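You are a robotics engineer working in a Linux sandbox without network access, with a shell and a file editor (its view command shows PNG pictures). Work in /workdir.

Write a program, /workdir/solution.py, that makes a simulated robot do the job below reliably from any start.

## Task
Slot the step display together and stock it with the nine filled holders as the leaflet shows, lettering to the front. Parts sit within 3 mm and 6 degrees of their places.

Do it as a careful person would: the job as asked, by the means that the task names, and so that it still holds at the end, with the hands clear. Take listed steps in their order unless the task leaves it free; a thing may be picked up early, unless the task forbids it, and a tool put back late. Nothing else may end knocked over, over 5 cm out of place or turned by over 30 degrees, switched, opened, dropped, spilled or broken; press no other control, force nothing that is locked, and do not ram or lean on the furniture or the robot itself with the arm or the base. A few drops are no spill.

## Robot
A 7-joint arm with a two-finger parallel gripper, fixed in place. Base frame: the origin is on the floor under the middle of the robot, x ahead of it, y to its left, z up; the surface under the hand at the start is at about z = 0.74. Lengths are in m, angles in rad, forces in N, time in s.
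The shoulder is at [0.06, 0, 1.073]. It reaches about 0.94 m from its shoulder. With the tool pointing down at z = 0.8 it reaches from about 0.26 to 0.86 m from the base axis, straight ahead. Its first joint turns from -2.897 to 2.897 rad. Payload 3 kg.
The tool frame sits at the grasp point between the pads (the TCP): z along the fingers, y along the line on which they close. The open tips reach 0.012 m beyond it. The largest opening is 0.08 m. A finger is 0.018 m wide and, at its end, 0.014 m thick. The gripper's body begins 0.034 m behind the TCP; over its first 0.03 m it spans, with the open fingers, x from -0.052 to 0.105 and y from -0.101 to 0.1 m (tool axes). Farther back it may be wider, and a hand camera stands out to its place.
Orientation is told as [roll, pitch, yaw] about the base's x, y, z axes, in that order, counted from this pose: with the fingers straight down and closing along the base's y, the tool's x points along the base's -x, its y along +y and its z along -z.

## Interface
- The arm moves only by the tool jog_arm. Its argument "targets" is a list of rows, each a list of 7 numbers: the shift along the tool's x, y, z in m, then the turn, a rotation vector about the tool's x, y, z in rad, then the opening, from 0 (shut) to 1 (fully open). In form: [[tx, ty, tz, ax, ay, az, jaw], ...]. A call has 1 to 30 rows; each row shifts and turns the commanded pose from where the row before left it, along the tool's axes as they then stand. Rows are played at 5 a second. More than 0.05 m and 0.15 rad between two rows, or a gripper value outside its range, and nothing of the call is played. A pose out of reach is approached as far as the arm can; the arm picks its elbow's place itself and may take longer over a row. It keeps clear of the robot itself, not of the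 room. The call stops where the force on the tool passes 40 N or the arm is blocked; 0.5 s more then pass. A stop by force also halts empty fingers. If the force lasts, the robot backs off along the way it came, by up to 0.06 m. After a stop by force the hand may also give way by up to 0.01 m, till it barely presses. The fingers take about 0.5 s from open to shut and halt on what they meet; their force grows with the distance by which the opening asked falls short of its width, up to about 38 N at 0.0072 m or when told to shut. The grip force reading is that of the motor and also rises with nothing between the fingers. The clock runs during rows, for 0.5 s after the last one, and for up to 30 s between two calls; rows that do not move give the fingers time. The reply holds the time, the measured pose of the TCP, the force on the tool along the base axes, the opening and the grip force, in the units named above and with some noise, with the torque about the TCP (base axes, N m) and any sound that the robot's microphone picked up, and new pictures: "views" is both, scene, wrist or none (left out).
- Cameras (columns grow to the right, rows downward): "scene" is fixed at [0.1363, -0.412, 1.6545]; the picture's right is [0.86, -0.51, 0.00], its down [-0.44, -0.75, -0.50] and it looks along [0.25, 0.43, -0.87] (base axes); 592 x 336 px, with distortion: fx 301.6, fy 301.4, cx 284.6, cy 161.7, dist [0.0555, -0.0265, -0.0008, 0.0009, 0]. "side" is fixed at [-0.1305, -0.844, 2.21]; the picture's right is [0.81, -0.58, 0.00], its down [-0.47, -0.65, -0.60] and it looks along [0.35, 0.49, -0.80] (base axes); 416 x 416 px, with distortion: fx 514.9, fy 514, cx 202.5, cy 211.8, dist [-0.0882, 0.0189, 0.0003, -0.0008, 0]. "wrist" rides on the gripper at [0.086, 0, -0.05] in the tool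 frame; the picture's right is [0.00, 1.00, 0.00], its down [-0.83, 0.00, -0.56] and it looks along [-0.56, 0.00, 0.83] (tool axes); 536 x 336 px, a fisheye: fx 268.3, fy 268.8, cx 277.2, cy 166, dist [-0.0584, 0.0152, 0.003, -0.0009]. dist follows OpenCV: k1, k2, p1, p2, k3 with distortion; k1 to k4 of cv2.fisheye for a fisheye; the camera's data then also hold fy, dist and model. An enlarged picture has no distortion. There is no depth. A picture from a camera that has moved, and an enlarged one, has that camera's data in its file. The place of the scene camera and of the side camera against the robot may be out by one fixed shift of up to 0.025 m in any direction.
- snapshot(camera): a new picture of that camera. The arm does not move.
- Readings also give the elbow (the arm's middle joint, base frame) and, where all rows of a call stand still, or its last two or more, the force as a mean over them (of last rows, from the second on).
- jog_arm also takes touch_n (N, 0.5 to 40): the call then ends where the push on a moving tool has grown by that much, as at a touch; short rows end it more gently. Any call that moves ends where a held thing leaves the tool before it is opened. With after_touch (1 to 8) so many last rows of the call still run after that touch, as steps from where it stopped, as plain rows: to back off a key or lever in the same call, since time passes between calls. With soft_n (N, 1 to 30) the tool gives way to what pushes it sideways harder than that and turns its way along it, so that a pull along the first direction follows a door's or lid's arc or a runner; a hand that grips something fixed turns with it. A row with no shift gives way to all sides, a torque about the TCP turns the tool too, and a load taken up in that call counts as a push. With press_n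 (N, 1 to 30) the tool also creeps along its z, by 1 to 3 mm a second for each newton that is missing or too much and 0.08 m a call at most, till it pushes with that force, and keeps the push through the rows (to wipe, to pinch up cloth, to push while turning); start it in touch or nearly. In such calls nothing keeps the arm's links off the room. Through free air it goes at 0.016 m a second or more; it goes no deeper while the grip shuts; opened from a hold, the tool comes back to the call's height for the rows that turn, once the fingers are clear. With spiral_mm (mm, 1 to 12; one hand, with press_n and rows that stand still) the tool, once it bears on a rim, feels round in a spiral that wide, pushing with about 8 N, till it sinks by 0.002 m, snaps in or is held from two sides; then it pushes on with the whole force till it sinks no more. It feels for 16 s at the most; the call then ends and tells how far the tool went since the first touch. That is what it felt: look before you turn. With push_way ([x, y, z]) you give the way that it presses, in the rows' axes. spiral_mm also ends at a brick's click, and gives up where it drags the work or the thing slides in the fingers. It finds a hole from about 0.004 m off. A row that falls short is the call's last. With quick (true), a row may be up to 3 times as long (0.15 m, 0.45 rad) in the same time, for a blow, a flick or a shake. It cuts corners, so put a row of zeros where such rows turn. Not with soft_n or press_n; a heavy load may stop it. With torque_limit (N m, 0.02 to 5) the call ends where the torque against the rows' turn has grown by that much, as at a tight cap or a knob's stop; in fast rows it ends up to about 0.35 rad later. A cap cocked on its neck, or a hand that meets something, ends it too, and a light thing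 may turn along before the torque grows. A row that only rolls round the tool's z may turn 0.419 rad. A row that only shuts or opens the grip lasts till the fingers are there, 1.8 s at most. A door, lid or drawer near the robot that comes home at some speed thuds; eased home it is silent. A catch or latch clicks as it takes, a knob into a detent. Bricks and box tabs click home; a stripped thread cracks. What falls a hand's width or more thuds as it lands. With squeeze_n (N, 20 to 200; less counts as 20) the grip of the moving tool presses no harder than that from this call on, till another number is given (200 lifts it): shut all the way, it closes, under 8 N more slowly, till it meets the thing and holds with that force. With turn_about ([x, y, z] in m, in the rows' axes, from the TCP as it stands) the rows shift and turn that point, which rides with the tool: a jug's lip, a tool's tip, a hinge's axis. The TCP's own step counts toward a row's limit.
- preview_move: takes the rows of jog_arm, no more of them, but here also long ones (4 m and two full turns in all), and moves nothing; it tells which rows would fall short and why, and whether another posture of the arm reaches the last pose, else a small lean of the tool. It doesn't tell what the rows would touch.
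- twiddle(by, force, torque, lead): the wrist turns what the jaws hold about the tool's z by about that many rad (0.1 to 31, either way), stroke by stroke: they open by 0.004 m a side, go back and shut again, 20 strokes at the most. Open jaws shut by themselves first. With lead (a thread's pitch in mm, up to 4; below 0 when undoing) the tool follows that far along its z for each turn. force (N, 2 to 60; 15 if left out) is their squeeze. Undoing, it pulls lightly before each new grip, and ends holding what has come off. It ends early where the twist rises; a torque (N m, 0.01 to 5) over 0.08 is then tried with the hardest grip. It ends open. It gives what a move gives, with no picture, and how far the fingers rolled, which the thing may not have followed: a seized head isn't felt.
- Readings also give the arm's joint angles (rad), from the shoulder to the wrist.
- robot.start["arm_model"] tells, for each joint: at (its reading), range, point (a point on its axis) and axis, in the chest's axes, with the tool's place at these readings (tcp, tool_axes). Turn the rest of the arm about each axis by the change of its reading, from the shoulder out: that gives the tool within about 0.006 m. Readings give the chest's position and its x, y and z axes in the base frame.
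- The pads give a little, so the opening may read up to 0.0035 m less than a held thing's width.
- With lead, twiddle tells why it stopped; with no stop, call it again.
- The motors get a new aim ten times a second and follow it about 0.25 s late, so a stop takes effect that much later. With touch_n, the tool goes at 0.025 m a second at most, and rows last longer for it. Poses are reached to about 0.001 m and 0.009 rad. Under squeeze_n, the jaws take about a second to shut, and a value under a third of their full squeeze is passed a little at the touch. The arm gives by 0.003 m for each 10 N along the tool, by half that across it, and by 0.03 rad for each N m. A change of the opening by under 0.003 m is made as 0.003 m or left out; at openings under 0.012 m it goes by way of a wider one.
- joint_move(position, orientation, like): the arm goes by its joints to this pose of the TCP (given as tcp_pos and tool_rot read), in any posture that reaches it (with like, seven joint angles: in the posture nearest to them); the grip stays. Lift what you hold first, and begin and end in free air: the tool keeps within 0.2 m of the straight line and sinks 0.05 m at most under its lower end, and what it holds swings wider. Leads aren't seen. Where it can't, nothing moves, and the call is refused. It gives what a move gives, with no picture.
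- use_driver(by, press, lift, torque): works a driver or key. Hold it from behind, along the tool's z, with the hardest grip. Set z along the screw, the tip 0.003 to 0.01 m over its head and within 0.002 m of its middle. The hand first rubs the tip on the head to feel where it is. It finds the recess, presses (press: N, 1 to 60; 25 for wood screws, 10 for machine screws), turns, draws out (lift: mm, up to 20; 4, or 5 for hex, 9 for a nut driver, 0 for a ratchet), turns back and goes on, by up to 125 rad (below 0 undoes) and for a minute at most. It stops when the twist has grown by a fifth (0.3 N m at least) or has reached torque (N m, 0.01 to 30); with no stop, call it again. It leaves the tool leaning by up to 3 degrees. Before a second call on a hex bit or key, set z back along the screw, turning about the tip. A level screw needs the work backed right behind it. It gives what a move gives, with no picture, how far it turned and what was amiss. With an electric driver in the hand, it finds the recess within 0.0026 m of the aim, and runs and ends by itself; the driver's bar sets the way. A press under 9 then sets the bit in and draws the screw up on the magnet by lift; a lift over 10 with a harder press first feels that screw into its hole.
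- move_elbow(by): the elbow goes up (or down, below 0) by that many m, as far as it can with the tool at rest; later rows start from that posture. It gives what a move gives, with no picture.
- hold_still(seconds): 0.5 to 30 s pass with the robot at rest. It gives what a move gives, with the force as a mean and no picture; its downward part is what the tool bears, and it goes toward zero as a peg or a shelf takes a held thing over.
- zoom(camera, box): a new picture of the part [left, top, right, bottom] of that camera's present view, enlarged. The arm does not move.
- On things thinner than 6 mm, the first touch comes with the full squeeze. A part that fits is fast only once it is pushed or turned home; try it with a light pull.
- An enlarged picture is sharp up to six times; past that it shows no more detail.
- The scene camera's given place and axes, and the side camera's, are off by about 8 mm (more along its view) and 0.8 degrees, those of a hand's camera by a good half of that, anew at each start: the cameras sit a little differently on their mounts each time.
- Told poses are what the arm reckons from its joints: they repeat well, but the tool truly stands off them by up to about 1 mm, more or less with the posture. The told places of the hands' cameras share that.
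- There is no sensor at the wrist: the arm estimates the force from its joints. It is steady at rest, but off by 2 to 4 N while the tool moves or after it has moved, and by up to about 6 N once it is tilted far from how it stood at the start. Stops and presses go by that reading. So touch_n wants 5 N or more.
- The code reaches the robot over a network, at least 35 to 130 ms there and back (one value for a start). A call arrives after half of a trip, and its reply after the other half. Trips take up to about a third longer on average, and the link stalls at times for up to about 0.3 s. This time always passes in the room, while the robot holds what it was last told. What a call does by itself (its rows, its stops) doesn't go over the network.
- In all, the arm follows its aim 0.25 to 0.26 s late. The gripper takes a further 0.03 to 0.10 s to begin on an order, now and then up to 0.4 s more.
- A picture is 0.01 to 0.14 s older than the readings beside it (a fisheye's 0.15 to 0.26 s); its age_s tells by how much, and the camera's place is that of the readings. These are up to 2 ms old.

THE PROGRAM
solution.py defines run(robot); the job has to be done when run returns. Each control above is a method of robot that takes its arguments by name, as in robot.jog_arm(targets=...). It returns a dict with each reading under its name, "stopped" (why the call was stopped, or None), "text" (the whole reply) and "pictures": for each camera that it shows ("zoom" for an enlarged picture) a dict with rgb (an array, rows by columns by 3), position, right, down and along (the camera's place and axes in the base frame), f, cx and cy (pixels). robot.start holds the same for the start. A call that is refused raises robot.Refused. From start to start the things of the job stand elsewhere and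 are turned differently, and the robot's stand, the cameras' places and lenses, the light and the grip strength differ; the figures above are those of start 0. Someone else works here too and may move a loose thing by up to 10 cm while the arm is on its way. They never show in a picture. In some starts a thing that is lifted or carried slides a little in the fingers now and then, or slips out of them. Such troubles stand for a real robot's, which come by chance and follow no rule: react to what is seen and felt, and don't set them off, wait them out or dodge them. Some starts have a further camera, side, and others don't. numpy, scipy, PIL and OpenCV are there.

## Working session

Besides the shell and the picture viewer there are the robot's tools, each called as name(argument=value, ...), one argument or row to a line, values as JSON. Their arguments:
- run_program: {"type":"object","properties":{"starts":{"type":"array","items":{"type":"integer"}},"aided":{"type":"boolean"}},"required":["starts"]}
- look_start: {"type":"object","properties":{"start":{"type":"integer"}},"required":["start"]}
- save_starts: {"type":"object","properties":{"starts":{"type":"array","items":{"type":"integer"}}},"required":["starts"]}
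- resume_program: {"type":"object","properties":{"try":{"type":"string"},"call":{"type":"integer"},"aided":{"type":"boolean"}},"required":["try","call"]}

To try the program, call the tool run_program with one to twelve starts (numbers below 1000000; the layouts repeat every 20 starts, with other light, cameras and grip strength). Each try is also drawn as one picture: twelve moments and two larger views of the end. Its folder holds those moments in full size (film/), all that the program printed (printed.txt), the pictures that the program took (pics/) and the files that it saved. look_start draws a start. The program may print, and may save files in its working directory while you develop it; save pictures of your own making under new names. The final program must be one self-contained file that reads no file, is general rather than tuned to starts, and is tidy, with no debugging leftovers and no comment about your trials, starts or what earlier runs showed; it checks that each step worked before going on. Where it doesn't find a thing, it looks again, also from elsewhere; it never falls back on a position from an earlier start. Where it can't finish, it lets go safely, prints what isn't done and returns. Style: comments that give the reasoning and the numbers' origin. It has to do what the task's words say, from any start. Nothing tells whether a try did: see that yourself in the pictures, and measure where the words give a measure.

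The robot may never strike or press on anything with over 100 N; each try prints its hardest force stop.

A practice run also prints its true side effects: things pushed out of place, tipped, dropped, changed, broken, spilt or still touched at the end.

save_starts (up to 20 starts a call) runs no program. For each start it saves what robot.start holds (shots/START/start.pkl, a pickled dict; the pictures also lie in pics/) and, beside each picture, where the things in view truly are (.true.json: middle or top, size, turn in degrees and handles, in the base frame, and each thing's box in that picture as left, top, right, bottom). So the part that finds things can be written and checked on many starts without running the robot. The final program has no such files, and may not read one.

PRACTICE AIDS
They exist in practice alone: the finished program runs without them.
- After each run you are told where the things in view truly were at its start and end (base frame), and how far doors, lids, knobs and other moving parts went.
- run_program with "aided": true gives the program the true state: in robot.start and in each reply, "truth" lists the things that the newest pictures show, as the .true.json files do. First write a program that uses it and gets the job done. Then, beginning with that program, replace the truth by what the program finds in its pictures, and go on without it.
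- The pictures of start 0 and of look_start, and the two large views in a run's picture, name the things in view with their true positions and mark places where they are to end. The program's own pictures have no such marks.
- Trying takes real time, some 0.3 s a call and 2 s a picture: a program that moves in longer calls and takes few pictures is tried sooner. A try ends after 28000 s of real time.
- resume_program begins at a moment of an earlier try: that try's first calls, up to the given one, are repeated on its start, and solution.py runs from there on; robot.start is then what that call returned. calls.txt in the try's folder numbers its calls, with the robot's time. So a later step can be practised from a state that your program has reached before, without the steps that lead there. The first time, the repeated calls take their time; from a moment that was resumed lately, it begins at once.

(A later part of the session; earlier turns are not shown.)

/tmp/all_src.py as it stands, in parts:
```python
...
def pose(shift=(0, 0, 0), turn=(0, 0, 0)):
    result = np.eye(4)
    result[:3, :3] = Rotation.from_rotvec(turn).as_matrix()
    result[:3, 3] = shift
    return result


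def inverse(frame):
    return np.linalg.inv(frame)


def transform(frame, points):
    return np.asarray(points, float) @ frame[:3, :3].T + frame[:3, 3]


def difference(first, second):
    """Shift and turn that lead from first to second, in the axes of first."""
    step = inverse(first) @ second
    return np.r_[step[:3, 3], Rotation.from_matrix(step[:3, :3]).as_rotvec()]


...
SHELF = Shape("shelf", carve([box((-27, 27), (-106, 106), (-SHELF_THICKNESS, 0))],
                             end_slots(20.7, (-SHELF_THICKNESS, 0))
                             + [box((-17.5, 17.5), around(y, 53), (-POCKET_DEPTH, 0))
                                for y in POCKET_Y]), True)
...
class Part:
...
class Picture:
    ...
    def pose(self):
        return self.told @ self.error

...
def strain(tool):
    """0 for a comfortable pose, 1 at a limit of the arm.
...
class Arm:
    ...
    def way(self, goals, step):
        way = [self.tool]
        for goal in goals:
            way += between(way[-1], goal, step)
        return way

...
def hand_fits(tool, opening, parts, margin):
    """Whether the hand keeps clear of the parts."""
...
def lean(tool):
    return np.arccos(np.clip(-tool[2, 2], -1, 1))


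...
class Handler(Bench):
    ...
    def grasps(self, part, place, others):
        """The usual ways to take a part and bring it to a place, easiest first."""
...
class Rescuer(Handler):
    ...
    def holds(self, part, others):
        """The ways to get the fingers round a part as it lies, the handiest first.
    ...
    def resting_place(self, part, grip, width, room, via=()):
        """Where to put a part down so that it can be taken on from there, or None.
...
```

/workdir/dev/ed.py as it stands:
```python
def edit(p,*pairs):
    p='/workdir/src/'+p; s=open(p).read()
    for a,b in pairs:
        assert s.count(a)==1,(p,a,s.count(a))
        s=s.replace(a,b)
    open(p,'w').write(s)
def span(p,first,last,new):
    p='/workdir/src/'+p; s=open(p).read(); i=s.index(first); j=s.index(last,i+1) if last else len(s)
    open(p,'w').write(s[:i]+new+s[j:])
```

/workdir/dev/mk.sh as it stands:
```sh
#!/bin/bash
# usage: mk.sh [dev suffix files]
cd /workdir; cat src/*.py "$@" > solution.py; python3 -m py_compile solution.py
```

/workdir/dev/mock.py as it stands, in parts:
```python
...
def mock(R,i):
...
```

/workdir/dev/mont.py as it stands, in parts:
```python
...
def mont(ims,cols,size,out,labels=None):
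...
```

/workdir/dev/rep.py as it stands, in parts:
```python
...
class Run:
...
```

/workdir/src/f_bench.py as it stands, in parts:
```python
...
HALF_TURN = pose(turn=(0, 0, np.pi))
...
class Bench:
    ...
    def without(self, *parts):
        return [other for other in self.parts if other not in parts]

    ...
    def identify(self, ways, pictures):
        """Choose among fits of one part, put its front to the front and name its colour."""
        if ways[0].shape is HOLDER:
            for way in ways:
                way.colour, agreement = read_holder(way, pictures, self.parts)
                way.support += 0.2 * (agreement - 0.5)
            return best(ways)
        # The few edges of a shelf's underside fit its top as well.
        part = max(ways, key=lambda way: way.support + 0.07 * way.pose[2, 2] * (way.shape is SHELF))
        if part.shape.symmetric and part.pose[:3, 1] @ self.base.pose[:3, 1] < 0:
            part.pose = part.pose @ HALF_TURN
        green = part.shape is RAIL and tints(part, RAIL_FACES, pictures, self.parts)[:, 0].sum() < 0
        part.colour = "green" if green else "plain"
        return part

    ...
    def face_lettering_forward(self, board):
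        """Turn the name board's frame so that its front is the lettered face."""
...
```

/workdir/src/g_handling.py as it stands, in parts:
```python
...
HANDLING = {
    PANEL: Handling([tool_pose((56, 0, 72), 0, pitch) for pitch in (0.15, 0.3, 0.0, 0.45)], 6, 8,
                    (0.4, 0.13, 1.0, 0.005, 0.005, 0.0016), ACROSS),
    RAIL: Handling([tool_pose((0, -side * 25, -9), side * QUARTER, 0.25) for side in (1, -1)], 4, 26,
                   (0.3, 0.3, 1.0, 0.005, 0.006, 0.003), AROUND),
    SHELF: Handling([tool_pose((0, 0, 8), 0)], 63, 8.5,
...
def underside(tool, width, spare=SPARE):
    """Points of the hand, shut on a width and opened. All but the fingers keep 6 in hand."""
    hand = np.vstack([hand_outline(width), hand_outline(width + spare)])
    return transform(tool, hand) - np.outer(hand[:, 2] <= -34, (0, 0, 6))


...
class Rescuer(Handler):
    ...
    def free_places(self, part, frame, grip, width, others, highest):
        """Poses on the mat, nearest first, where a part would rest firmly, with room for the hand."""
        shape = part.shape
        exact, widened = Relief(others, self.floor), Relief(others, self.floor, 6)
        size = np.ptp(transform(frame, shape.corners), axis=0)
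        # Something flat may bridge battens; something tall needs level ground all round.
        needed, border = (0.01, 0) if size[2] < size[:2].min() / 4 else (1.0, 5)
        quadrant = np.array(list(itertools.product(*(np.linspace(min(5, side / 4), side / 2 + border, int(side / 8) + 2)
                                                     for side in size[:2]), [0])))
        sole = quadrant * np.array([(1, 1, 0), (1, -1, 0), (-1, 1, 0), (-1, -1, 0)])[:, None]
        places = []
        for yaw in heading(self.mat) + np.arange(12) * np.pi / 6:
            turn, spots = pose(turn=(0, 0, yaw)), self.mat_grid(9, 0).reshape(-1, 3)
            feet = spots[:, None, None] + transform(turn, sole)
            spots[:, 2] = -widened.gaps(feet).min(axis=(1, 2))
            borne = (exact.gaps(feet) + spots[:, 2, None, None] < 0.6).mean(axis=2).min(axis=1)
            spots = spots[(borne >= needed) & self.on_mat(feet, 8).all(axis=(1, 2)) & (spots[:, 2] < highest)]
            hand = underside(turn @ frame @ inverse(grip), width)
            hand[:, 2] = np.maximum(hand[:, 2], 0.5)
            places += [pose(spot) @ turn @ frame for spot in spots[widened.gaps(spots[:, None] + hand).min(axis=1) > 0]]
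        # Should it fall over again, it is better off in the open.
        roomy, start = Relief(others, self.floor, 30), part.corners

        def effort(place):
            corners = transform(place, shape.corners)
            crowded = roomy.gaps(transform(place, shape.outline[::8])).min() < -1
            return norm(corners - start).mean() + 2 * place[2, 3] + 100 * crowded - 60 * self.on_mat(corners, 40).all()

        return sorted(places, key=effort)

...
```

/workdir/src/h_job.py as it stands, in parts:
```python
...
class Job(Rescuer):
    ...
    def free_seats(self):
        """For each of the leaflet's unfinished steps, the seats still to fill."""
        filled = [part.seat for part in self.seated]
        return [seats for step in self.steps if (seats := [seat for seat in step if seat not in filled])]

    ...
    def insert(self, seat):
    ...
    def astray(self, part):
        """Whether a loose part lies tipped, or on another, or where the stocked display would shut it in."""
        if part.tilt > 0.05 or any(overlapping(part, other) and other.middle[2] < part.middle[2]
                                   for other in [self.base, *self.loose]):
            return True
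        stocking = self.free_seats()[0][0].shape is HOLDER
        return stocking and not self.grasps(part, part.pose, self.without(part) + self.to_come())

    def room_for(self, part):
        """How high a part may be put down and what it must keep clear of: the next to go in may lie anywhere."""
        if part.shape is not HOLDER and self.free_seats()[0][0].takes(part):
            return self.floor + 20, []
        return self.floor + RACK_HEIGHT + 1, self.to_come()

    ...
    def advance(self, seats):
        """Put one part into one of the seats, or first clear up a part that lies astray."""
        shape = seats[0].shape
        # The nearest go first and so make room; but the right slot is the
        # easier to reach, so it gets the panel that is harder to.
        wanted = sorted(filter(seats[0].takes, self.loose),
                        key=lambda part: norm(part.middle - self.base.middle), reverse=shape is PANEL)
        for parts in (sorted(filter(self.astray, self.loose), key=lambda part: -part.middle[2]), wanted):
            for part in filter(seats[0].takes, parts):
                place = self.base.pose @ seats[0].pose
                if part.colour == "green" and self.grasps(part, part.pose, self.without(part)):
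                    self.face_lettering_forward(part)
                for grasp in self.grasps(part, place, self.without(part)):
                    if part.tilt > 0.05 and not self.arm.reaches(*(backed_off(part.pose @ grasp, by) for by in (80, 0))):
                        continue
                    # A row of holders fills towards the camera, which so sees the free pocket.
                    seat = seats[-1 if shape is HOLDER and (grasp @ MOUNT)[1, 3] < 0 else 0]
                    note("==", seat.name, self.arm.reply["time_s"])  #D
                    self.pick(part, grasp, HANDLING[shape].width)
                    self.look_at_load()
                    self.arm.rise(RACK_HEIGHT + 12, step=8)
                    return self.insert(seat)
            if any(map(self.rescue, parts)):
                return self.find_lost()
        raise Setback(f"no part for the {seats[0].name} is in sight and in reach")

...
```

```bash
cd /workdir && cat src/e_arm.py; cat dev/log.py dev/exp3.py dev/mock.py dev/ev dev/py
```

```text
# --------------------------------------------------------------------- arm

SHOULDER = np.array([60.0, 0.0, 1073.0])
FULL_OPENING = 80.0
EASY_STRETCH = 690.0
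# The hand camera's nominal mount, from the robot's data.
MOUNT = np.array([[0, -0.8271, -0.5621, 86.0],
                  [1, 0, 0, 0],
                  [0, -0.5621, 0.8271, -50.0],
                  [0, 0, 0, 1]])


class Setback(Exception):
    """A step didn't work; it can be tried again after a fresh look."""


def bearing(position):
    return np.arctan2(position[1] - SHOULDER[1], position[0] - SHOULDER[0])


def wrist_angles(tool):
    """Roll, pitch and yaw, the yaw unwound the way the last joint must take it.

    That joint allows yaws of -2.08 to 3.65 from the arm's bearing, so the
    cut lies in the middle of the sector it can't pass.
    """
    roll, pitch, yaw = Rotation.from_matrix((tool @ FINGERS_DOWN)[:3, :3]).as_euler("xyz")
    cut = bearing(tool[:3, 3]) - 2.36
    return np.array([roll, pitch, cut + (yaw - cut) % (2 * np.pi)])


def stretch(tool):
    """Shoulder-to-wrist distance. The wrist is 207 behind the TCP and 88 aside."""
    axis = tool[..., :3, 2]
    line = tool[..., :3, 3] - 207 * axis - SHOULDER
    return np.hypot((line * axis).sum(axis=-1), norm(np.cross(line, axis)) - 88)


def strain(tool):
    """0 for a comfortable pose, 1 at a limit of the arm.

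    Upper arm and forearm add up to 719, and a straight elbow steers badly.
    """
    yaw = wrist_angles(tool)[2] - bearing(tool[:3, 3] - 207 * tool[:3, 2])
    return max(0.0, (stretch(tool) - EASY_STRETCH) / 26, (230 - stretch(tool)) / 30, (abs(yaw - 0.785) - 2.75) / 0.2)


def drawn_in(tool, limit):
    """The pose moved level towards the shoulder until the stretch is within the limit."""
    inward = -pose(turn=(0, 0, bearing(tool[:3, 3])))[:3, 0]
    for _ in range(3):
        tool = pose(inward * max(stretch(tool) - limit, 0)) @ tool
    return tool


def between(first, last, step):
    """Tool poses from after the first to the last, within a row's limits."""
    start, end = (np.r_[tool[:3, 3], wrist_angles(tool)] for tool in (first, last))
    change = end - start
    count = int(np.ceil(max(norm(change[:3]) / step, norm(change[3:]) / 0.12, 1) - 1e-6))
    return [tool_pose(position, yaw, pitch, roll)
            for *position, roll, pitch, yaw in np.linspace(start, end, count + 1)[1:]]


class Arm:
    """Absolute moves on top of jog_arm, and pictures from the hand camera."""

    def __init__(self, robot):
        self.robot = robot
        self.camera_error = np.eye(4)
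        self.shift_bias, self.turn_bias = np.zeros(3), np.zeros(3)
        self.reply = robot.hold_still(seconds=0.5)
        self.settled = True
        self.wide = self.glance()
        self.opening = self.gap

    @property
    def gap(self):
        return 1000 * self.reply["finger_gap"]

    @property
    def tool(self):
        """The measured TCP pose, made to agree with the hand camera's readings."""
        roll, pitch, yaw = self.reply["tool_rot"]
        position = 1000 * np.array(self.reply["tcp_pos"]) + self.shift_bias
        return pose(position, self.turn_bias) @ tool_pose((0, 0, 0), yaw, pitch, roll)

    def way(self, goals, step):
        way = [self.tool]
        for goal in goals:
            way += between(way[-1], goal, step)
        return way

    def rows(self, way):
        scale = np.array([1e-3] * 3 + [1] * 3)
        return [[*(difference(a, b) * scale).tolist(), min(self.opening / FULL_OPENING, 1.0)]
                for a, b in zip(way, way[1:])]

    def reaches(self, *goals):
        """Whether the arm could go through the goals from where it is."""
        way = self.way(goals, 200.0)
        stride = len(way) // 20 + 1
        kept = [tool for index, tool in enumerate(way)
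                if index % stride == 0 or any(np.allclose(tool, goal) for goal in goals)]
        text = self.robot.preview_move(targets=self.rows(kept))["text"]
        note("   preview", text[:200].replace("\n", " "))  #D
        return "every row is in reach" in text

    def go(self, *goals, step=40.0, rest=0, **options):
        """Move through the goals, step mm a row. Tells whether it ended at an expected touch."""
        way = self.way(goals, step)
        rows = self.rows(way + [way[-1]] * rest)
        self.settled = False
        for first in range(0, len(rows), 30):
            self.reply = self.robot.jog_arm(targets=rows[first:first + 30], **options)
            stop = self.reply["stopped"]
            if stop and "as much as was asked" in stop:
                return True
            if stop or "out of reach" in self.reply["text"]:
                raise Setback(stop.split(";")[0] if stop else "a pose is out of reach")
        return False

    def rise(self, height, **options):
        return self.go(raised(self.tool, height), **options)

    def align(self, place, tolerance, carried=np.eye(4)):
        """Bring a frame that the tool carries to a place, within a tolerance on each axis.

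        The arm leaves out shifts under 1 mm and turns under 0.009 rad, but
        makes them as part of a larger move; so each correction comes down
        from above, and where the tool has to turn, with a twist and from
        the front, where a shelf has room for that.
        """
        for attempt in range(30):
            miss = difference(self.tool @ carried, place)
            wide = abs(miss) > np.array(tolerance) * (1 + 0.05 * attempt)
            note("   align", miss * U)  #D
            if not wide.any():
                return
            # Half of a small miss is the chance of the last landing.
            shift, turn = (part * (0.5 if norm(part) < least else 1.0)
                           for part, least in ((miss[:3], 1.5), (miss[3:], 0.012)))
            turning = wide[3:].any()
            goal = self.tool @ carried @ pose(shift, turn * turning)
            detour = raised(goal @ pose((-4 * turning, 0, 0), (0, 0, 0.025 * turning)), 3)
            self.go(detour @ inverse(carried), goal @ inverse(carried), step=10, rest=1)
        raise Setback("the arm doesn't come to rest on its aim")

    def set_opening(self, opening):
        self.opening = opening
        return self.go(rest=2)

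    def picture(self, shot):
        picture = Picture(shot, self.camera_error, gap=self.gap)
        picture.tool = picture.told @ inverse(MOUNT)
        measured = self.tool
        self.shift_bias += picture.tool[:3, 3] - measured[:3, 3]
        self.turn_bias += Rotation.from_matrix(picture.tool[:3, :3] @ measured[:3, :3].T).as_rotvec()
        return picture

    def settle(self):
        """Pictures are older than the readings, so they are taken at rest."""
        for _ in range(0 if self.settled else 4):
            before, self.reply = self.tool, self.robot.hold_still(seconds=0.5)
            change = difference(before, self.tool)
            if norm(change[:3]) < 0.7 and norm(change[3:]) < 0.004:
                break
            note("   unsettled", change * U)  #D
        self.settled = True

    def glance(self):
        self.settle()
        return self.picture(self.robot.snapshot(camera="wrist")["pictures"]["wrist"])

    def look(self, points, margin=8):
        """An enlarged picture that frames the points."""
        self.settle()
        size = np.array(self.wide.rgb.shape[1::-1])
        pixels = self.wide.project(points, self.tool @ MOUNT @ self.camera_error)
        low = np.clip(pixels.min(axis=0) - margin, 0, size - 40)
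        high = np.clip(pixels.max(axis=0) + margin, low + 40, size)
        box = [int(value) for value in (*low, *high)]
        return self.picture(self.robot.zoom(camera="wrist", box=box)["pictures"]["zoom"])


def viewpoint(target, distance, yaw, pitch):
    """The tool pose that sees the target in the part of the view clear of the fingers.

    That is 0.42 rad from the tool's z. Where the arm is too short, the view
    is taken flatter, which brings the wrist in.
    """
    sight = np.array([-np.sin(0.42), 0, np.cos(0.42)])
    for change in sorted(np.arange(-1.0, 1.01, 0.05), key=abs):
        tool = tool_pose(target, yaw, pitch + change) @ pose(-MOUNT[:3, 3] - distance * sight)
        if strain(tool) < 0.35:
            return tool
    return None




# ---- dev logging
import pickle as _pk, time as _tm, traceback as _tb
U = np.array([1, 1, 1, 1e3, 1e3, 1e3]); _LOG = []; _PICS = []; _FITS = []; _N = [0]
def _f(x):
    if isinstance(x, (float, np.floating)): return '%.2f' % x
    if isinstance(x, (list, tuple, np.ndarray)): return '[' + ' '.join(_f(v) for v in x) + ']'
    return str(x)
def note(*a):
    with open('log.txt', 'a') as f: f.write('c%d p%d f%d ' % (_N[0], len(_PICS) - 1, len(_FITS) - 1) + ' '.join(map(_f, a)) + '\n')
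_pic = Arm.picture
def _picture(self, shot):
    p = _pic(self, shot); p.index = len(_PICS); d = dict(p.__dict__)
    d['parts'] = [(o.shape.name, o.pose.copy(), o.colour, o.seat.name if o.seat else None) for o in _JOB[0].parts] if _JOB else []; d['mat'] = _JOB[0].mat if _JOB else None
    d['rgb'] = cv2.imencode('.png', p.rgb)[1].tobytes(); _PICS.append(d); return p
Arm.picture = _picture
_loc = locate
def locate(part, pictures, others, span, spread, pivot=None):
    r = _loc(part, pictures, others, span, spread, pivot)
    _FITS.append(dict(shape=part.shape.name, custom=None if part.shape in (BASE, RAIL, SHELF, PANEL, HOLDER) else dict(part.shape.__dict__), start=part.pose.copy(), pics=[p.index for p in pictures], others=[(o.shape.name, o.pose.copy()) for o in others if o is not part],
                      span=span, spread=spread, pivot=pivot, pose=r.pose.copy(), support=r.support))
    return r
class _Robot:
    def __init__(s, r): s.r = r; s.start = r.start; s.Refused = r.Refused
    def __getattr__(s, n):
        def call(**k):
            _N[0] += 1; t = _tm.time(); o = getattr(s.r, n)(**k); _T[n] = _T.get(n, 0) + _tm.time() - t
            extra = {e: str(o[e])[:110] for e in set(o) - set(s.start) if not any(w in e for w in ('mean force', 'taken', 'joints allow', 'times; it', 'stopped in', 'stops so far', 'every row', 'would fall'))}
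            if extra: note('!!', extra)
            if o.get('sound') or (o.get('stopped') and 'as much as was asked' not in str(o['stopped'])): note('!!', n, str(o.get('stopped'))[:130])
            if o.get('truth'): _TRUTH.append((len(_PICS), o['truth']))
            return o
        return call
_JOB = []; _ji = Job.__init__
def _init(self, robot): _ji(self, robot); _JOB.append(self)
Job.__init__ = _init
_TRUTH = []; _T = {}; _KEYS = set()
_run = run
def run(robot):
    t = _tm.time()
    try: _run(_Robot(robot))
    except Exception: note(_tb.format_exc()); print(_tb.format_exc()[-600:])
    note('real time', _tm.time() - t, _T)
    _pk.dump((_PICS, _FITS, _TRUTH), open('log.pkl', 'wb'))
# forced drops: the fingers open at a random point of a carry
_PLAN = dict(panel=1, rail=2, shelf=0, holder=0); _STOP = 5
_carry = Bench.carry; _RNG = []; _DONE = {}
def _drop_carry(self, goal):
    import sys
    if not _RNG: _RNG.append(np.random.default_rng(int(self.robot.start['pictures']['wrist']['rgb'].sum()) + _SEED))
    rng = _RNG[0]; kind = self.held.shape.name.split()[-1]
    left = KIT[self.held.shape] - sum(p.shape is self.held.shape for p in self.seated)
    todo = _PLAN[kind] - len(_DONE.setdefault(kind, set()))
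    if sys._getframe(1).f_code.co_name != 'insert' or len(self.seated) in _DONE[kind] or rng.random() >= todo / left:
        return _carry(self, goal)
    _DONE[kind].add(len(self.seated)); arm = self.arm
    def go(*way, **k):
        del arm.go
        n = max(int(rng.random() * len(way)), 1); way = arm.way(way[:n + 2], 20); rows = arm.rows(way)
        for r in rows[-2:]: r[-1] = (arm.gap + 7) / 80
        for i in range(len(rows) % 30 - 30, len(rows), 30):
            if i + 30 > 0: arm.reply = self.robot.jog_arm(targets=rows[max(i, 0):i + 30])
        arm.settled = False; note('== DROP', kind, n, transform(inverse(self.base.pose) @ arm.tool @ self.grip, self.held.shape.middle))
        arm.set_opening(0)
        raise Setback('forced')
    arm.go = go
    _carry(self, goal)
Bench.carry = _drop_carry
_search = Bench.search
def _search2(self, last, hints, spot, turn):
    if _N[0] > _CALLS: raise _Enough()
    shape = last.shape; part = _search(self, last, hints, spot, turn)
    if _TRUTH:
        names = {SHELF: ('shelf',), PANEL: ('panel',), RAIL: ('rail', 'board'), HOLDER: ('holder',)}[shape]
        ts = [t for t in _TRUTH[-1][1] if any(n in t['name'] for n in names) and not any(p.shape is shape and norm(p.middle - 1000 * np.array(t['centre'])) < 6 for p in self.parts)]
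        note(' TRUE', [(t['name'][:14], 1000 * np.array(t['centre']) - part.middle, t['tilt']) for t in ts])
    return part
Bench.search = _search2
_fs = Job.free_seats
class _Enough(Exception): pass
_adv = Job.advance
def _advance(self, seats):
    if len(self.seated) >= _STOP or _N[0] > _CALLS or self.retry > 4: raise _Enough()
    return _adv(self, seats)
Job.advance = _advance
def _run(robot):
    global print
    import builtins; print = lambda *a: None; job = Job(robot)
    try: job.work()
    except _Enough: pass
    finally: print = builtins.print
    print('seated', len(job.seated)); note('END seated', len(job.seated))
from rep import *
import time
class MArm:
    opening=gap=20; settled=True
    def __init__(s): s.tool=tool_pose((400,0,1000),0); s.log=[]
    def reaches(s,*g): return True
    def go(s,*g,**k): s.log.append(g); s.tool=g[-1] if g else s.tool
def mock(R,i):
    j=Job.__new__(Job); j.arm=MArm(); j.steps=leaflet_steps(); j.lost=[]; j.held=None; j.parts=[]
    seats={s.name:s for st in j.steps for s in st}
    for n,p,c,s in R.P[i]['parts']:
        q=Part(SH[n],p); q.colour=c; q.seat=seats.get(s); j.parts.append(q)
    j.base=j.parts[0]; j.mat=R.P[i]['mat']; j.retry=0
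    if not any(p.shape is LEAFLET for p in j.parts): j.parts.insert(1,Part(LEAFLET,j.mat))
    def pick(p,g,w,s=0): j.held,j.grip,j.width=p,inverse(g),w; j.arm.tool=p.pose@g; j.arm.gap=w
    j.pick=pick; j.arm.rise=j.arm.align=lambda *a,**k:None; j.arm.settle=j.arm.glance=lambda:None; j.arm.set_opening=lambda o:None; j.arm.reply={'force':0,'time_s':0}
    j.measure_grip=lambda p:True; j.load_picture=lambda *a:None; j.insert=j.travel=lambda seat:None
    return j
#!/bin/bash
# ev RUN START [n] [extra pattern]
grep -E "==|!!|toppled|set down|Error${4:+|$4}| TRUE" -B0 /workdir/runs/$1_start$2/log.txt >/dev/null
awk -v pat="==|!!|toppled|set down|Error${4:+|$4}" '/SEARCH/{s=$0; sub(/\[[^\[]*\]$/,"",s); next} / TRUE/{print s; s=""; next} $0~pat{if(s!="")print s; s=""; print}' /workdir/runs/$1_start$2/log.txt | grep -v "every row\|would fall\|SETBACK forced\|!! jog_arm" | sed -E 's/([0-9]{2})\.[0-9]+/\1/g; s/^c[0-9]+ //' | cut -c1-135 | head -${3:-20}
#!/bin/bash
cd /workdir/dev; PYTHONPATH=$PYTHONPATH:/workdir/dev python3 "$@"
```

```bash
cd /workdir && cat src/d_vision.py; cat dev/rep.py; cat dev/fake.py | head -30
```

```text
# ------------------------------------------------------------------ vision


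def hidden(eye, points, frame, boxes):
    """Which points one of the boxes, given in that frame, hides from the eye."""
    back = inverse(frame)
    eye = transform(back, eye)
    rays = transform(back, points) - eye
    rays = np.where(abs(rays) < 1e-9, 1e-9, rays)[:, None]
    first, second = (boxes[:, 0] + 0.01 - eye) / rays, (boxes[:, 1] - 0.01 - eye) / rays
    enter, leave = np.minimum(first, second).max(axis=2), np.maximum(first, second).min(axis=2)
    return ((enter < leave) & (enter < 1) & (leave > 0)).any(axis=1)


def visible(picture, points, part, others):
    """Which points of a part show. What hides them is taken a little larger."""
    seen = picture.contains(picture.project(points))
    solids = [(other.pose, other.shape.boxes + [[-0.6], [0.6]]) for other in others if other is not part]
    for frame, boxes in [(part.pose, part.shape.boxes), (picture.tool, hand_boxes(picture.gap)), *solids]:
        seen[seen] = ~hidden(picture.pose[:3, 3], points[seen], frame, boxes)
    return seen


def visible_edges(picture, part, others):
    """A part's edge points in view, their normals in the picture, and px per mm."""
    points = transform(part.pose, part.shape.points)
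    # An edge seen only along a grazed face blurs into the one before it.
    to_eye = transform(inverse(part.pose), picture.pose[:3, 3]) - part.shape.points
    grazed = (to_eye * part.shape.outward).max(axis=1) < 0.07 * norm(to_eye) ** 2 / picture.focal[0]
    seen = visible(picture, points, part, others) & ~(grazed & part.shape.outward.any(axis=1))
    ahead = transform(part.pose, part.shape.points + 0.5 * part.shape.tangents)
    points, along = points[seen], picture.project(ahead[seen]) - picture.project(points[seen])
    scale = picture.focal[0] / transform(inverse(picture.pose), points)[:, 2]
    side_on = norm(along) > 0.12 * scale
    normals = along[:, ::-1] * (-1, 1) / np.maximum(norm(along), 1e-9)[:, None]
    return points[side_on], normals[side_on], scale[side_on]


def slopes(image):
    return [cv2.Sobel(image, cv2.CV_32F, *order, scale=1 / 8) for order in ((1, 0), (0, 1))]


def edge_field(picture, cell):
    """Edge directions as doubled angles, of length 1 where clear, cell px to a cell."""
    image = cv2.GaussianBlur(picture.rgb.astype(np.float32), None, max(0.35 * cell, 0.8))
    dx, dy = slopes(np.log(image + 25))
    strength = (dx ** 2 + dy ** 2).sum(axis=2, keepdims=True)
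    field = np.dstack([(dx ** 2 - dy ** 2).sum(axis=2), 2 * (dx * dy).sum(axis=2)])
    field /= strength + 12 * np.median(strength) + 1e-7
    return cv2.GaussianBlur(field, None, 0.4 * cell)


def likely_poses(part, pictures, others, pivot, span, count=3):
    """The best poses on a grid of shifts and turns (up to span) about the pivot."""
    radius = norm(part.corners - pivot[:3, 3]).max() * 0.7
    reach = np.array(span) * ([1] * 3 + [radius] * 3)
    # About 5000 poses, but no finer than the refinement's own reach.
    step = max((np.prod(2 * reach[reach > 0]) / 5000) ** (1 / (reach > 0).sum()), 0.8)
    axes = [np.linspace(-end, end, 2 * int(np.ceil(mm / step)) + 1) for end, mm in zip(span, reach)]
    grid = np.stack(np.meshgrid(*axes, indexing="ij"), axis=-1)
    steps = grid.reshape(-1, 6)
    turns = Rotation.from_rotvec(steps[:, 3:]).as_matrix().transpose(0, 2, 1)
    score = np.zeros(len(steps))
    for picture in pictures:
        points, normals, scale = visible_edges(picture, part, others)
        if len(points) < 8:
            continue
        thin = len(points) // 200 + 1
        moved = transform(inverse(pivot), points[::thin]) @ turns + steps[:, None, :3]
        pixels = picture.project(moved, inverse(pivot) @ picture.pose).astype(np.float32)
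        field = cv2.remap(edge_field(picture, step * np.median(scale)), pixels, None, cv2.INTER_LINEAR)
        nx, ny = normals[::thin].T
        score += thin * (field[..., 0] @ (nx ** 2 - ny ** 2) + field[..., 1] @ (2 * nx * ny))
    table = score.reshape(grid.shape[:-1]).squeeze()
    peaks = np.flatnonzero((table == maximum_filter(table, 3)) & (table > 0))
    return [nudged(pivot, steps[index]) @ inverse(pivot) @ part.pose
            for index in peaks[np.argsort(-score[peaks])[:count]]]


def edge_crossings(picture, pixels, normals, reach):
    """Where edges cross the normals (px, to a fraction), and their strength over noise."""
    offsets = np.arange(-np.ceil(reach) - 3, np.ceil(reach) + 3.1, 0.5)
    line = pixels[:, None] + offsets[:, None] * normals[:, None]
    along = normals[:, None, ::-1] * (-1, 1)
    profile = np.mean([picture.colours(line + shift * along) for shift in (-2, -1, 0, 1, 2)], axis=0)
    # In gamma-coded levels, blur makes bright things look wider than they are.
    slope = 2 * norm(gaussian_filter1d(profile ** 1.5, 1.5, axis=1, order=1))
    gain = 1.5 * np.sqrt(gaussian_filter1d(profile.mean(axis=2), 1.5, axis=1)[:, 1:-1] + 1)
    before, here, after = slope[:, :-2], slope[:, 1:-1], slope[:, 2:]
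    peak = (here > before) & (here >= after)
    fraction = 0.25 * (before - after) / np.minimum(before - 2 * here + after, -1e-6)
    return offsets[1:-1] + fraction * peak, peak * here / gain / picture.edge_noise


def refine(part, pictures, others, pivot, expected, spread):
    """Fit a part's pose to the edges in the pictures.

    spread tells how far it may well be from the expected pose, along and
    about the pivot's axes. Each model point is drawn to the edges near it,
    within a window that narrows; support is the share that ends on one.
    """
    probes = [pose(shift) for shift in 0.05 * np.eye(3)]
    probes += [pose(turn=turn) for turn in 0.0005 * np.eye(3)]
    sizes = np.repeat([0.05, 0.0005], 3)
    prior = np.diag(1 / np.square(spread))
    for windows in ((1.0, 0.7, 0.5, 0.4), (0.4, 0.3, 0.2, 0.2, 0.2)):
        so_far = difference(pivot, part.pose @ inverse(expected) @ pivot)
        views = []
        for picture in pictures:
            points, normals, scale = visible_edges(picture, part, others)
            if len(points) < 4:
                continue
            pixels = picture.project(points)
            moves = [picture.project(transform(pivot @ probe @ inverse(pivot), points)) - pixels
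                     for probe in probes]
            jacobian = (np.array(moves) * normals).sum(axis=2).T / sizes
            reach = min(3 * windows[0] * scale.max(), 40)
            views.append((jacobian, scale, *edge_crossings(picture, pixels, normals, reach)))
        step, part.support = np.zeros(6), 0.0
        if not views:
            return part
        for window in windows:
            matrix, vector, shares = prior.copy(), -prior @ so_far, []
            for jacobian, scale, offsets, strength in views:
                width = np.hypot(window * scale, 0.55)
                near = np.exp(-0.5 * ((offsets - (jacobian @ step)[:, None]) / width[:, None]) ** 2)
                pull = near * strength ** 2 + 1e-12
                target = (pull * offsets).sum(axis=1) / pull.sum(axis=1)
                shares.append((near * strength ** 4 / (1 + strength ** 4)).max(axis=1))
                # Neighbouring points share their errors, so each counts for little.
                weight = shares[-1] / (2 * width) ** 2
                matrix += jacobian.T * weight @ jacobian
                vector += jacobian.T * weight @ target
            step = np.linalg.solve(matrix, vector)
        part.pose = nudged(pivot, step) @ inverse(pivot) @ part.pose
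        shares = np.concatenate(shares)
        part.support = shares.sum() / (len(shares) + 10)
    return part


def best(fits):
    return max(fits, key=lambda fit: fit.support)


def locate(part, pictures, others, span, spread, pivot=None):
    """A copy of the part where the pictures show it, near where it is thought to be."""
    pivot = pose(part.middle, (0, 0, heading(part.pose))) if pivot is None else pivot
    others = [other for other in others if other is not part]
    fits = [refine(Part(part.shape, start), pictures, others, pivot, part.pose, spread)
            for start in [part.pose, *likely_poses(part, pictures, others, pivot, span)]]
    return max(fits, key=lambda fit: fit.support + 0.03 * (fit is fits[0]))


class Plan:
    """Views from above of a rectangle on the table, made from several pictures."""

    def __init__(self, pictures, frame, size, cell):
        self.pictures, self.frame, self.cell = pictures, at_height(frame, 0), cell
        self.x, self.y = (np.arange(-side / 2, side / 2, cell) for side in size)
        self.rises = {}

    def layers(self, z):
        """Each picture laid on the plane at height z, and where it covers that."""
        grid = np.stack(np.meshgrid(self.x, self.y, [z]), axis=-1)[:, :, 0]
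        points = transform(self.frame, grid)
        for picture in self.pictures:
            pixels = picture.project(points)
            yield picture.colours(pixels), picture.contains(pixels)

    def rise(self, z):
        """The way in which red rises: top faces are redder than sides and mat.

        Edges that do lie at this height fall together in all pictures.
        """
        if z not in self.rises:
            total, views = 0.0, 0.5
            for colours, covered in self.layers(z):
                red = cv2.GaussianBlur(np.log(colours[..., 0] + 20), None, 0.6)
                slope = np.array(slopes(red))
                total = total + covered * slope / np.sqrt((slope ** 2).sum(axis=0) + 0.06 ** 2)
                views = views + covered
            self.rises[z] = np.pad(total / views, ((0, 0), (90, 90), (90, 90))).astype(np.float32)
        return self.rises[z]

    def matches(self, shape, resting):
        """Poses where the shape's top edges fit, lying as in resting; best first."""
        points, outward = transform(resting, shape.points), shape.outward @ resting[:3, :3].T
        clear = ~hidden(np.array([0, 0, 1e6]), points + (0, 0, 0.1) - 0.1 * outward * (1, 1, 0),
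                        resting, shape.boxes)
        top = np.flatnonzero((outward[:, 2] > 0.5) & clear)
        top = top[::len(top) // 120 + 1]
        period = np.pi if shape.symmetric and resting[2, 2] ** 2 > 0.5 else 2 * np.pi
        rows, columns, found = len(self.y), len(self.x), []
        for yaw in np.arange(0, period, 1.3 * self.cell / norm(points[top, :2]).max()):
            turn, score = pose(turn=(0, 0, yaw)), np.zeros((rows, columns), np.float32)
            for (x, y, z), out in zip(transform(turn, points[top]), transform(turn, outward[top])):
                row, column = 90 + round(y / self.cell), 90 + round(x / self.cell)
                window = self.rise(round(z))[:, row:row + rows, column:column + columns]
                for axis in range(2):
                    cv2.scaleAdd(window[axis], -out[axis] / len(top), score, score)
            peaks = np.argwhere((score == cv2.dilate(score, np.ones((7, 7)))) & (score > 0.15))
            found += [Part(shape, self.frame @ pose((self.x[c], self.y[r], 0)) @ turn @ resting, score[r, c])
                      for r, c in peaks[np.argsort(-score[tuple(peaks.T)])[:40]]]
        return sorted(found, key=lambda match: -match.support)


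def distinct(matches, distance):
    """Those matches that differ by more than the distance from all before them."""
    earlier = []
    for match in matches:
        corners = match.corners
        if all(norm(corners - other).max() > distance for other in earlier):
            earlier.append(corners)
            yield match


def overlapping(first, second, margin=-1.0):
    """Whether two parts' footprints come within the margin of each other."""
    (middle, sides, angle), other = (cv2.minAreaRect(part.corners[:, :2].astype(np.float32))
                                     for part in (first, second))
    grown = (middle, tuple(side + 2 * margin for side in sides), angle)
    return cv2.rotatedRectangleIntersection(grown, other)[0] != cv2.INTERSECT_NONE


def tints(part, patches, pictures, others):
    """Log red/green and blue/green on flat boxes of a part, wherever they are in view."""
    spots = np.vstack([list(itertools.product(*(np.unique(np.linspace(*ends, 7)[1:-1]) for ends in patch.T)))
                       for patch in patches])
    points = transform(part.pose, spots)
    colours = [picture.colours(picture.project(points)[None])[0][visible(picture, points, part, others)]
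               for picture in pictures]
    logs = np.log(np.vstack(colours) + 8)
    return logs[:, [0, 2]] - logs[:, [1]]


# Tints of the card and its three prints, averaged over lights and cameras.
WHITE = np.array([0.0, -0.04])
INKS = {"yellow": np.array([0.08, -0.47]), "blue": np.array([-0.14, 0.09]), "pink": np.array([0.21, -0.01])}


def read_holder(holder, pictures, others):
    """A holder's colour, and how well (-1 to 1) a printed front and a white back fit."""
    inks = np.array(list(INKS.values())) - WHITE
    top, front, back = ((tints(holder, patches, pictures, others) - WHITE) @ inks.T / norm(inks)
                        for patches in (HOLDER_PRINTS[:1], HOLDER_PRINTS[1:], HOLDER_BACK))
    ink = (np.maximum(np.vstack([top, front]), 0) ** 2).sum(axis=0).argmax()
    front, back = (np.clip(tint / norm(inks), 0, 1) * 2 - 1 for tint in (front, back))
    return list(INKS)[ink], (front[:, ink].sum() - back.max(axis=1).sum()) / (len(front) + len(back) + 10)


def standing(shape, floor):
    return pose((0, 0, floor - shape.corners[:, 2].min()))


def calibrate(base, pictures, error):
    """Find the hand camera's true mount and the base's pose from views all round it.

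    The base is fitted in each view alone; then one mount and one level base
    are sought that put its corners where those fits saw them. Only views
    with the base off to one side tell the camera's roll from the base's turn.
    """
    fits = [locate(base, [picture], [], (16, 16, 14, 0, 0, 0.03), (20, 20, 20, 0.03, 0.03, 0.05))
            for picture in pictures]
    fits = [locate(fit, [picture], [], (3, 3, 6, 0, 0, 0), (20, 20, 20, 0.03, 0.03, 0.05))
            for fit, picture in zip(fits, pictures)]
    top = BASE.corners[BASE.corners[:, 2] == 0]
    seen = [(picture, picture.project(transform(fit.pose, top)))
            for fit, picture in zip(fits, pictures) if fit.support > 0.45]
    if len(seen) < 8:
        return False

    def misses(values):
        corners = transform(base.pose @ pose(values[6:9], (0, 0, values[9])), top)
        return np.vstack([(picture.project(corners, nudged(picture.told, values[:6])) - pixels)[picture.contains(pixels)]
                          for picture, pixels in seen]).ravel()

    found = least_squares(misses, np.zeros(10), loss="soft_l1", f_scale=0.5, x_scale="jac")
    error[:] = nudged(np.eye(4), found.x[:6])
    base.pose = base.pose @ pose(found.x[6:9], (0, 0, found.x[9]))
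    note("calib", [f.support for f in fits], found.x[:6] * [1, 1, 1, 1e3, 1e3, 1e3], np.median(abs(found.fun)), abs(found.fun).max())  #D
    return np.median(abs(found.fun)) < 0.6


def find_mat(pictures):
    """The frame of the teal cutting mat (x away from the robot), or None."""
    plan = Plan(pictures, np.eye(4), (2200, 2200), 8.0)
    teal = False
    for colours, covered in plan.layers(MAT_Z):
        red, green, blue = np.moveaxis(colours + 4, -1, 0)
        teal = teal | covered & (green > 1.22 * red) & (blue > 1.18 * red) & (blue < 1.35 * green)
    teal = cv2.morphologyEx(teal.astype(np.uint8), cv2.MORPH_OPEN, np.ones((2, 2)))
    # The parts on it cut the mat into strips.
    count, labels = cv2.connectedComponents(cv2.dilate(teal, np.ones((15, 15))))
    areas = np.bincount(labels[teal > 0], minlength=count)
    if areas.max() * plan.cell ** 2 < 0.08 * np.prod(MAT_SIZE):
        return None
    rows, columns = np.nonzero((labels == areas.argmax()) & (teal > 0))
    middle, sides, degrees = cv2.minAreaRect(np.c_[plan.x[columns], plan.y[rows]].astype(np.float32))
    yaw = np.radians(degrees + 90 * (sides[0] > sides[1]))
    yaw += np.pi * (np.cos(yaw - np.arctan2(middle[1], middle[0])) < 0)
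    note("mat", sorted(sides), areas.max() * plan.cell ** 2 / np.prod(MAT_SIZE))  #D
    return pose((*middle, MAT_Z), (0, 0, yaw))


from data import *
SH={s.name:s for s in (BASE,RAIL,SHELF,PANEL,HOLDER,*RACKS.values(),LEAFLET)}
def shp(f):
    if not f.get('custom'): return SH[f['shape']]
    s=Shape.__new__(Shape); s.__dict__.update(f['custom']); return s
class Run:
    def __init__(s,d):
        d=glob.glob(f'/workdir/runs/{d}')[0]; s.P,s.F,s.T=pickle.load(open(d+'/log.pkl','rb'))[:3]
    def pic(s,i): return mkpic(s.P[i])
    def fit(s,i):
        f=s.F[i]; return Part(shp(f),f['start']),[s.pic(k) for k in f['pics']],[Part(SH[n],p) for n,p in f['others']],f['span'],f['spread'],f['pivot']
    def show(s,*fs,sc=2,k=0):
        parts=[Part(shp(s.F[i]),s.F[i]['pose']) for i in fs]; _,pics,others,*_=s.fit(fs[0])
        others=[o for o in others if not any(o.shape is p.shape and norm(o.middle-p.middle)<10 for p in parts)]
        return draw(pics[k],parts,others,sc=sc)
    def raw(s,i): return (255*(s.pic(i).rgb[::-1,::-1]/255.)**.7).astype(np.uint8)
# crude offline check for name errors
import subprocess,sys,ast,builtins
src=open('/workdir/solution.py').read(); t=ast.parse(src)
names={n.id for n in ast.walk(t) if isinstance(n,ast.Name) and isinstance(n.ctx,ast.Load)}
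defs={n.id for n in ast.walk(t) if isinstance(n,ast.Name) and not isinstance(n.ctx,ast.Load)}|{n.name for n in ast.walk(t) if isinstance(n,(ast.FunctionDef,ast.ClassDef,ast.ExceptHandler))}|{n.arg for n in ast.walk(t) if isinstance(n,ast.arg)}|{(a.asname or a.name) for n in ast.walk(t) if isinstance(n,(ast.Import,ast.ImportFrom)) for a in n.names}
print('undefined',names-defs-set(dir(builtins)))
attrs={n.attr for n in ast.walk(t) if isinstance(n,ast.Attribute)}
print('unused',{d for d in defs-names-attrs if d and not d.startswith('_')})
```

```bash
cd /workdir && cat > /tmp/e1.py <<'EOF'
import sys; sys.path.insert(0,'dev')
from ed import *
edit('h_job.py',
("""                if part.colour == "green" and self.grasps(part, part.pose, self.without(part)):
                    self.face_lettering_forward(part)
""","""                if part.colour == "green" and self.grasps(part, part.pose, self.without(part)):
                    self.face_lettering_forward(part)
                if shape is SHELF and not self.grasps(part, place, self.without(part)):
                    part.pose = part.pose @ HALF_TURN
"""))
edit('f_bench.py',
("""                way.support += 0.2 * (agreement - 0.5)
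""","""                way.support += 0.2 * (agreement - 0.5) - 0.2 * (way.tilt > 2.4)     # it can't stand on its header
"""))
EOF
python3 /tmp/e1.py && dev/mk.sh dev/log.py && python3 dev/fake.py && cat dev/data.py | head -20
cat > /tmp/t1.py <<'EOF'
from mock import *
import builtins
for name,i in (('022_start6',85),('022_start9',119),('022_start12',67),('022_start15',78)):
    R=Run(name)
    for k in range(i,min(i+12,len(R.P))):
        j=mock(R,k)
        s=[p for p in j.loose if p.shape is SHELF and (j.astray(p) or p.pose[2,3]<j.floor+14)]
        if s: break
    if not s: print(name,'none'); continue
    p=s[0]; t=time.time()
    print(name,k,'tilt',np.degrees(p.tilt).round(),transform(inverse(j.base.pose),p.middle).round(),(inverse(j.base.pose)@p.pose)[:3,2].round(2),[q.seat.name for q in j.seated if q.shape is SHELF])
    place=j.base.pose@j.free_seats()[0][0].pose
    g=[len(j.grasps(Part(SHELF,w),place,j.without(p))) for w in (p.pose,p.pose@HALF_TURN)]
    hs=list(itertools.islice(j.holds(p,j.without(p)),12))
    print('  grasps',g,'holds',[(h.width,h.stands,round(lean(h.tool),1)) for h in hs][:6], 'rest',[j.resting_place(p,*h.last,j.room_for(p),h.via) is not None for h in hs[:4]],round(time.time()-t))
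EOF
dev/py /tmp/t1.py
```

```text
undefined set()
unused set()
import sys,glob,pickle,importlib.util,json
import numpy as np, cv2
np.set_printoptions(suppress=True,linewidth=200,precision=2)
sys.path.insert(0,'/workdir/dev')
from mont import mont
exec(compile(''.join(open(f).read() for f in sorted(glob.glob('/workdir/src/*.py'))),'/tmp/all_src.py','exec'))
open('/tmp/all_src.py','w').write(''.join(open(f).read() for f in sorted(glob.glob('/workdir/src/*.py'))))
def mkpic(d,err=None):
    p=Picture.__new__(Picture); p.__dict__.update(d)
    if isinstance(p.rgb,bytes): p.rgb=cv2.imdecode(np.frombuffer(p.rgb,np.uint8),1)
    if err is not None: p.error=err
    return p
def load(i):
    K,L=pickle.load(open(f'/workdir/runs/008_start{i}/log.pkl','rb')); err=np.eye(4); D={}
    for t,d in L: D.setdefault(t,[]).append(mkpic(d,err))
    return K,D,err
S8=[0,1,3,6,8,10,13,16,17,19]
def note(*a): print(*[np.round(x,2) if isinstance(x,(list,tuple,np.ndarray,float,np.floating)) else x for x in a])
U=np.array([1,1,1,1e3,1e3,1e3])
def draw(p,parts,others=(),sc=2,flip=True):
022_start6 86 tilt 42.0 [-105.   -3.   17.] [-0.66 -0.    0.75] ['back shelf']
  grasps [0, 1] holds [] rest [] 0
022_start9 120 tilt 116.0 [-95.  25.  14.] [ 0.9   0.02 -0.44] []
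  grasps [0, 0] holds [(9, False, np.float64(0.0)), (9, False, np.float64(0.0)), (9, False, np.float64(0.1)), (9, False, np.float64(0.1)), (9, False, np.float64(0.1)), (9, False, np.float64(0.1))] rest [False, False, False, False] 8
022_start12 68 tilt 60.0 [-31.   4.  61.] [-0.87  0.    0.49] []
  grasps [0, 0] holds [(9, False, np.float64(0.5)), (9, False, np.float64(0.5)), (9, False, np.float64(0.5)), (9, False, np.float64(0.5)), (9, False, np.float64(0.5)), (9, False, np.float64(0.5))] rest [False, False, False, False] 8
022_start15 79 tilt 3.0 [-126.  113.    4.] [ 0.   -0.05  1.  ] []
  grasps [0, 0] holds [] rest [] 0
```

```bash
cd /workdir && cat > /tmp/e1.py <<'EOF'
import sys; sys.path.insert(0,'dev')
from ed import *
edit('g_handling.py',
("""        # Something flat may bridge battens; something tall needs level ground all round.
        needed, border = (0.01, 0) if size[2] < size[:2].min() / 4 else (1.0, 5)
""","""        # What lies or falls flat may bridge battens; something tall needs level ground all round.
        flat = size[2] < size[:2].min() / 4 or abs(frame[2, :3]).max() < 0.99
        needed, border = (0.01, 0) if flat else (1.0, 5)
"""))
EOF
python3 /tmp/e1.py; cat >> /tmp/t1.py <<'EOF'
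t=p.pose@HANDLING[SHELF].grasps[0]
print(lean(t),strain(t),underside(t,63)[:,2].min()-j.floor,[(o.shape.name,transform(inverse(j.base.pose),o.middle).round()) for o in j.without(p) if not hand_fits(t,75,[o],1.5)])
print(difference(j.base.pose,p.pose))
mont([R.raw(k) for k in (76,77)],2,(600,400),'/tmp/a.png')
EOF
dev/py /tmp/t1.py | cut -c1-200
```

```text
022_start6 86 tilt 42.0 [-105.   -3.   17.] [-0.66 -0.    0.75] ['back shelf']
  grasps [0, 1] holds [] rest [] 0
022_start9 120 tilt 116.0 [-95.  25.  14.] [ 0.9   0.02 -0.44] []
  grasps [0, 0] holds [(9, False, np.float64(0.0)), (9, False, np.float64(0.0)), (9, False, np.float64(0.1)), (9, False, np.float64(0.1)), (9, False, np.float64(0.1)), (9, False, np.float64(0.1))] res
022_start12 68 tilt 60.0 [-31.   4.  61.] [-0.87  0.    0.49] []
  grasps [0, 0] holds [(9, False, np.float64(0.5)), (9, False, np.float64(0.5)), (9, False, np.float64(0.5)), (9, False, np.float64(0.5)), (9, False, np.float64(0.5)), (9, False, np.float64(0.5))] res
022_start15 79 tilt 3.0 [-126.  113.    4.] [ 0.   -0.05  1.  ] []
  grasps [0, 0] holds [] rest [] 0
0.05265876567097901 0.0 13.483086639716134 [('shelf', array([-117.,  267.,    3.]))]
[-126.46  113.18    8.22    0.05    0.     -0.  ]Traceback (most recent call last):
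  File "/tmp/t1.py", line 19, in <module>
    mont([R.raw(k) for k in (76,77)],2,(600,400),'/tmp/a.png')
    ~~~~^^^^^^^^^^^^^^^^^^^^^^^^^^^^^^^^^^^^^^^^^^^^^^^^^^^^^^
  File "/workdir/dev/mont.py", line 5, in mont
    i=cv2.resize(np.ascontiguousarray(i),(size,int(size*i.shape[0]/i.shape[1])),interpolation=cv2.INTER_CUBIC if size>i.shape[1] else cv2.INTER_AREA)
                                                   ~~~~~~~~~~~~~~~^~~~~~~~~~~
TypeError: unsupported operand type(s) for /: 'tuple' and 'int'
```

```bash
cd /workdir && sed -i '$d' /tmp/t1.py && dev/py /tmp/t1.py | grep -o "rest.*"; dev/mk.sh dev/log.py && python3 dev/fake.py
```

```text
rest [] 0
rest [True, True, True, True] 9
rest [True, True, True, True] 9
rest [] 0
undefined set()
unused set()
```

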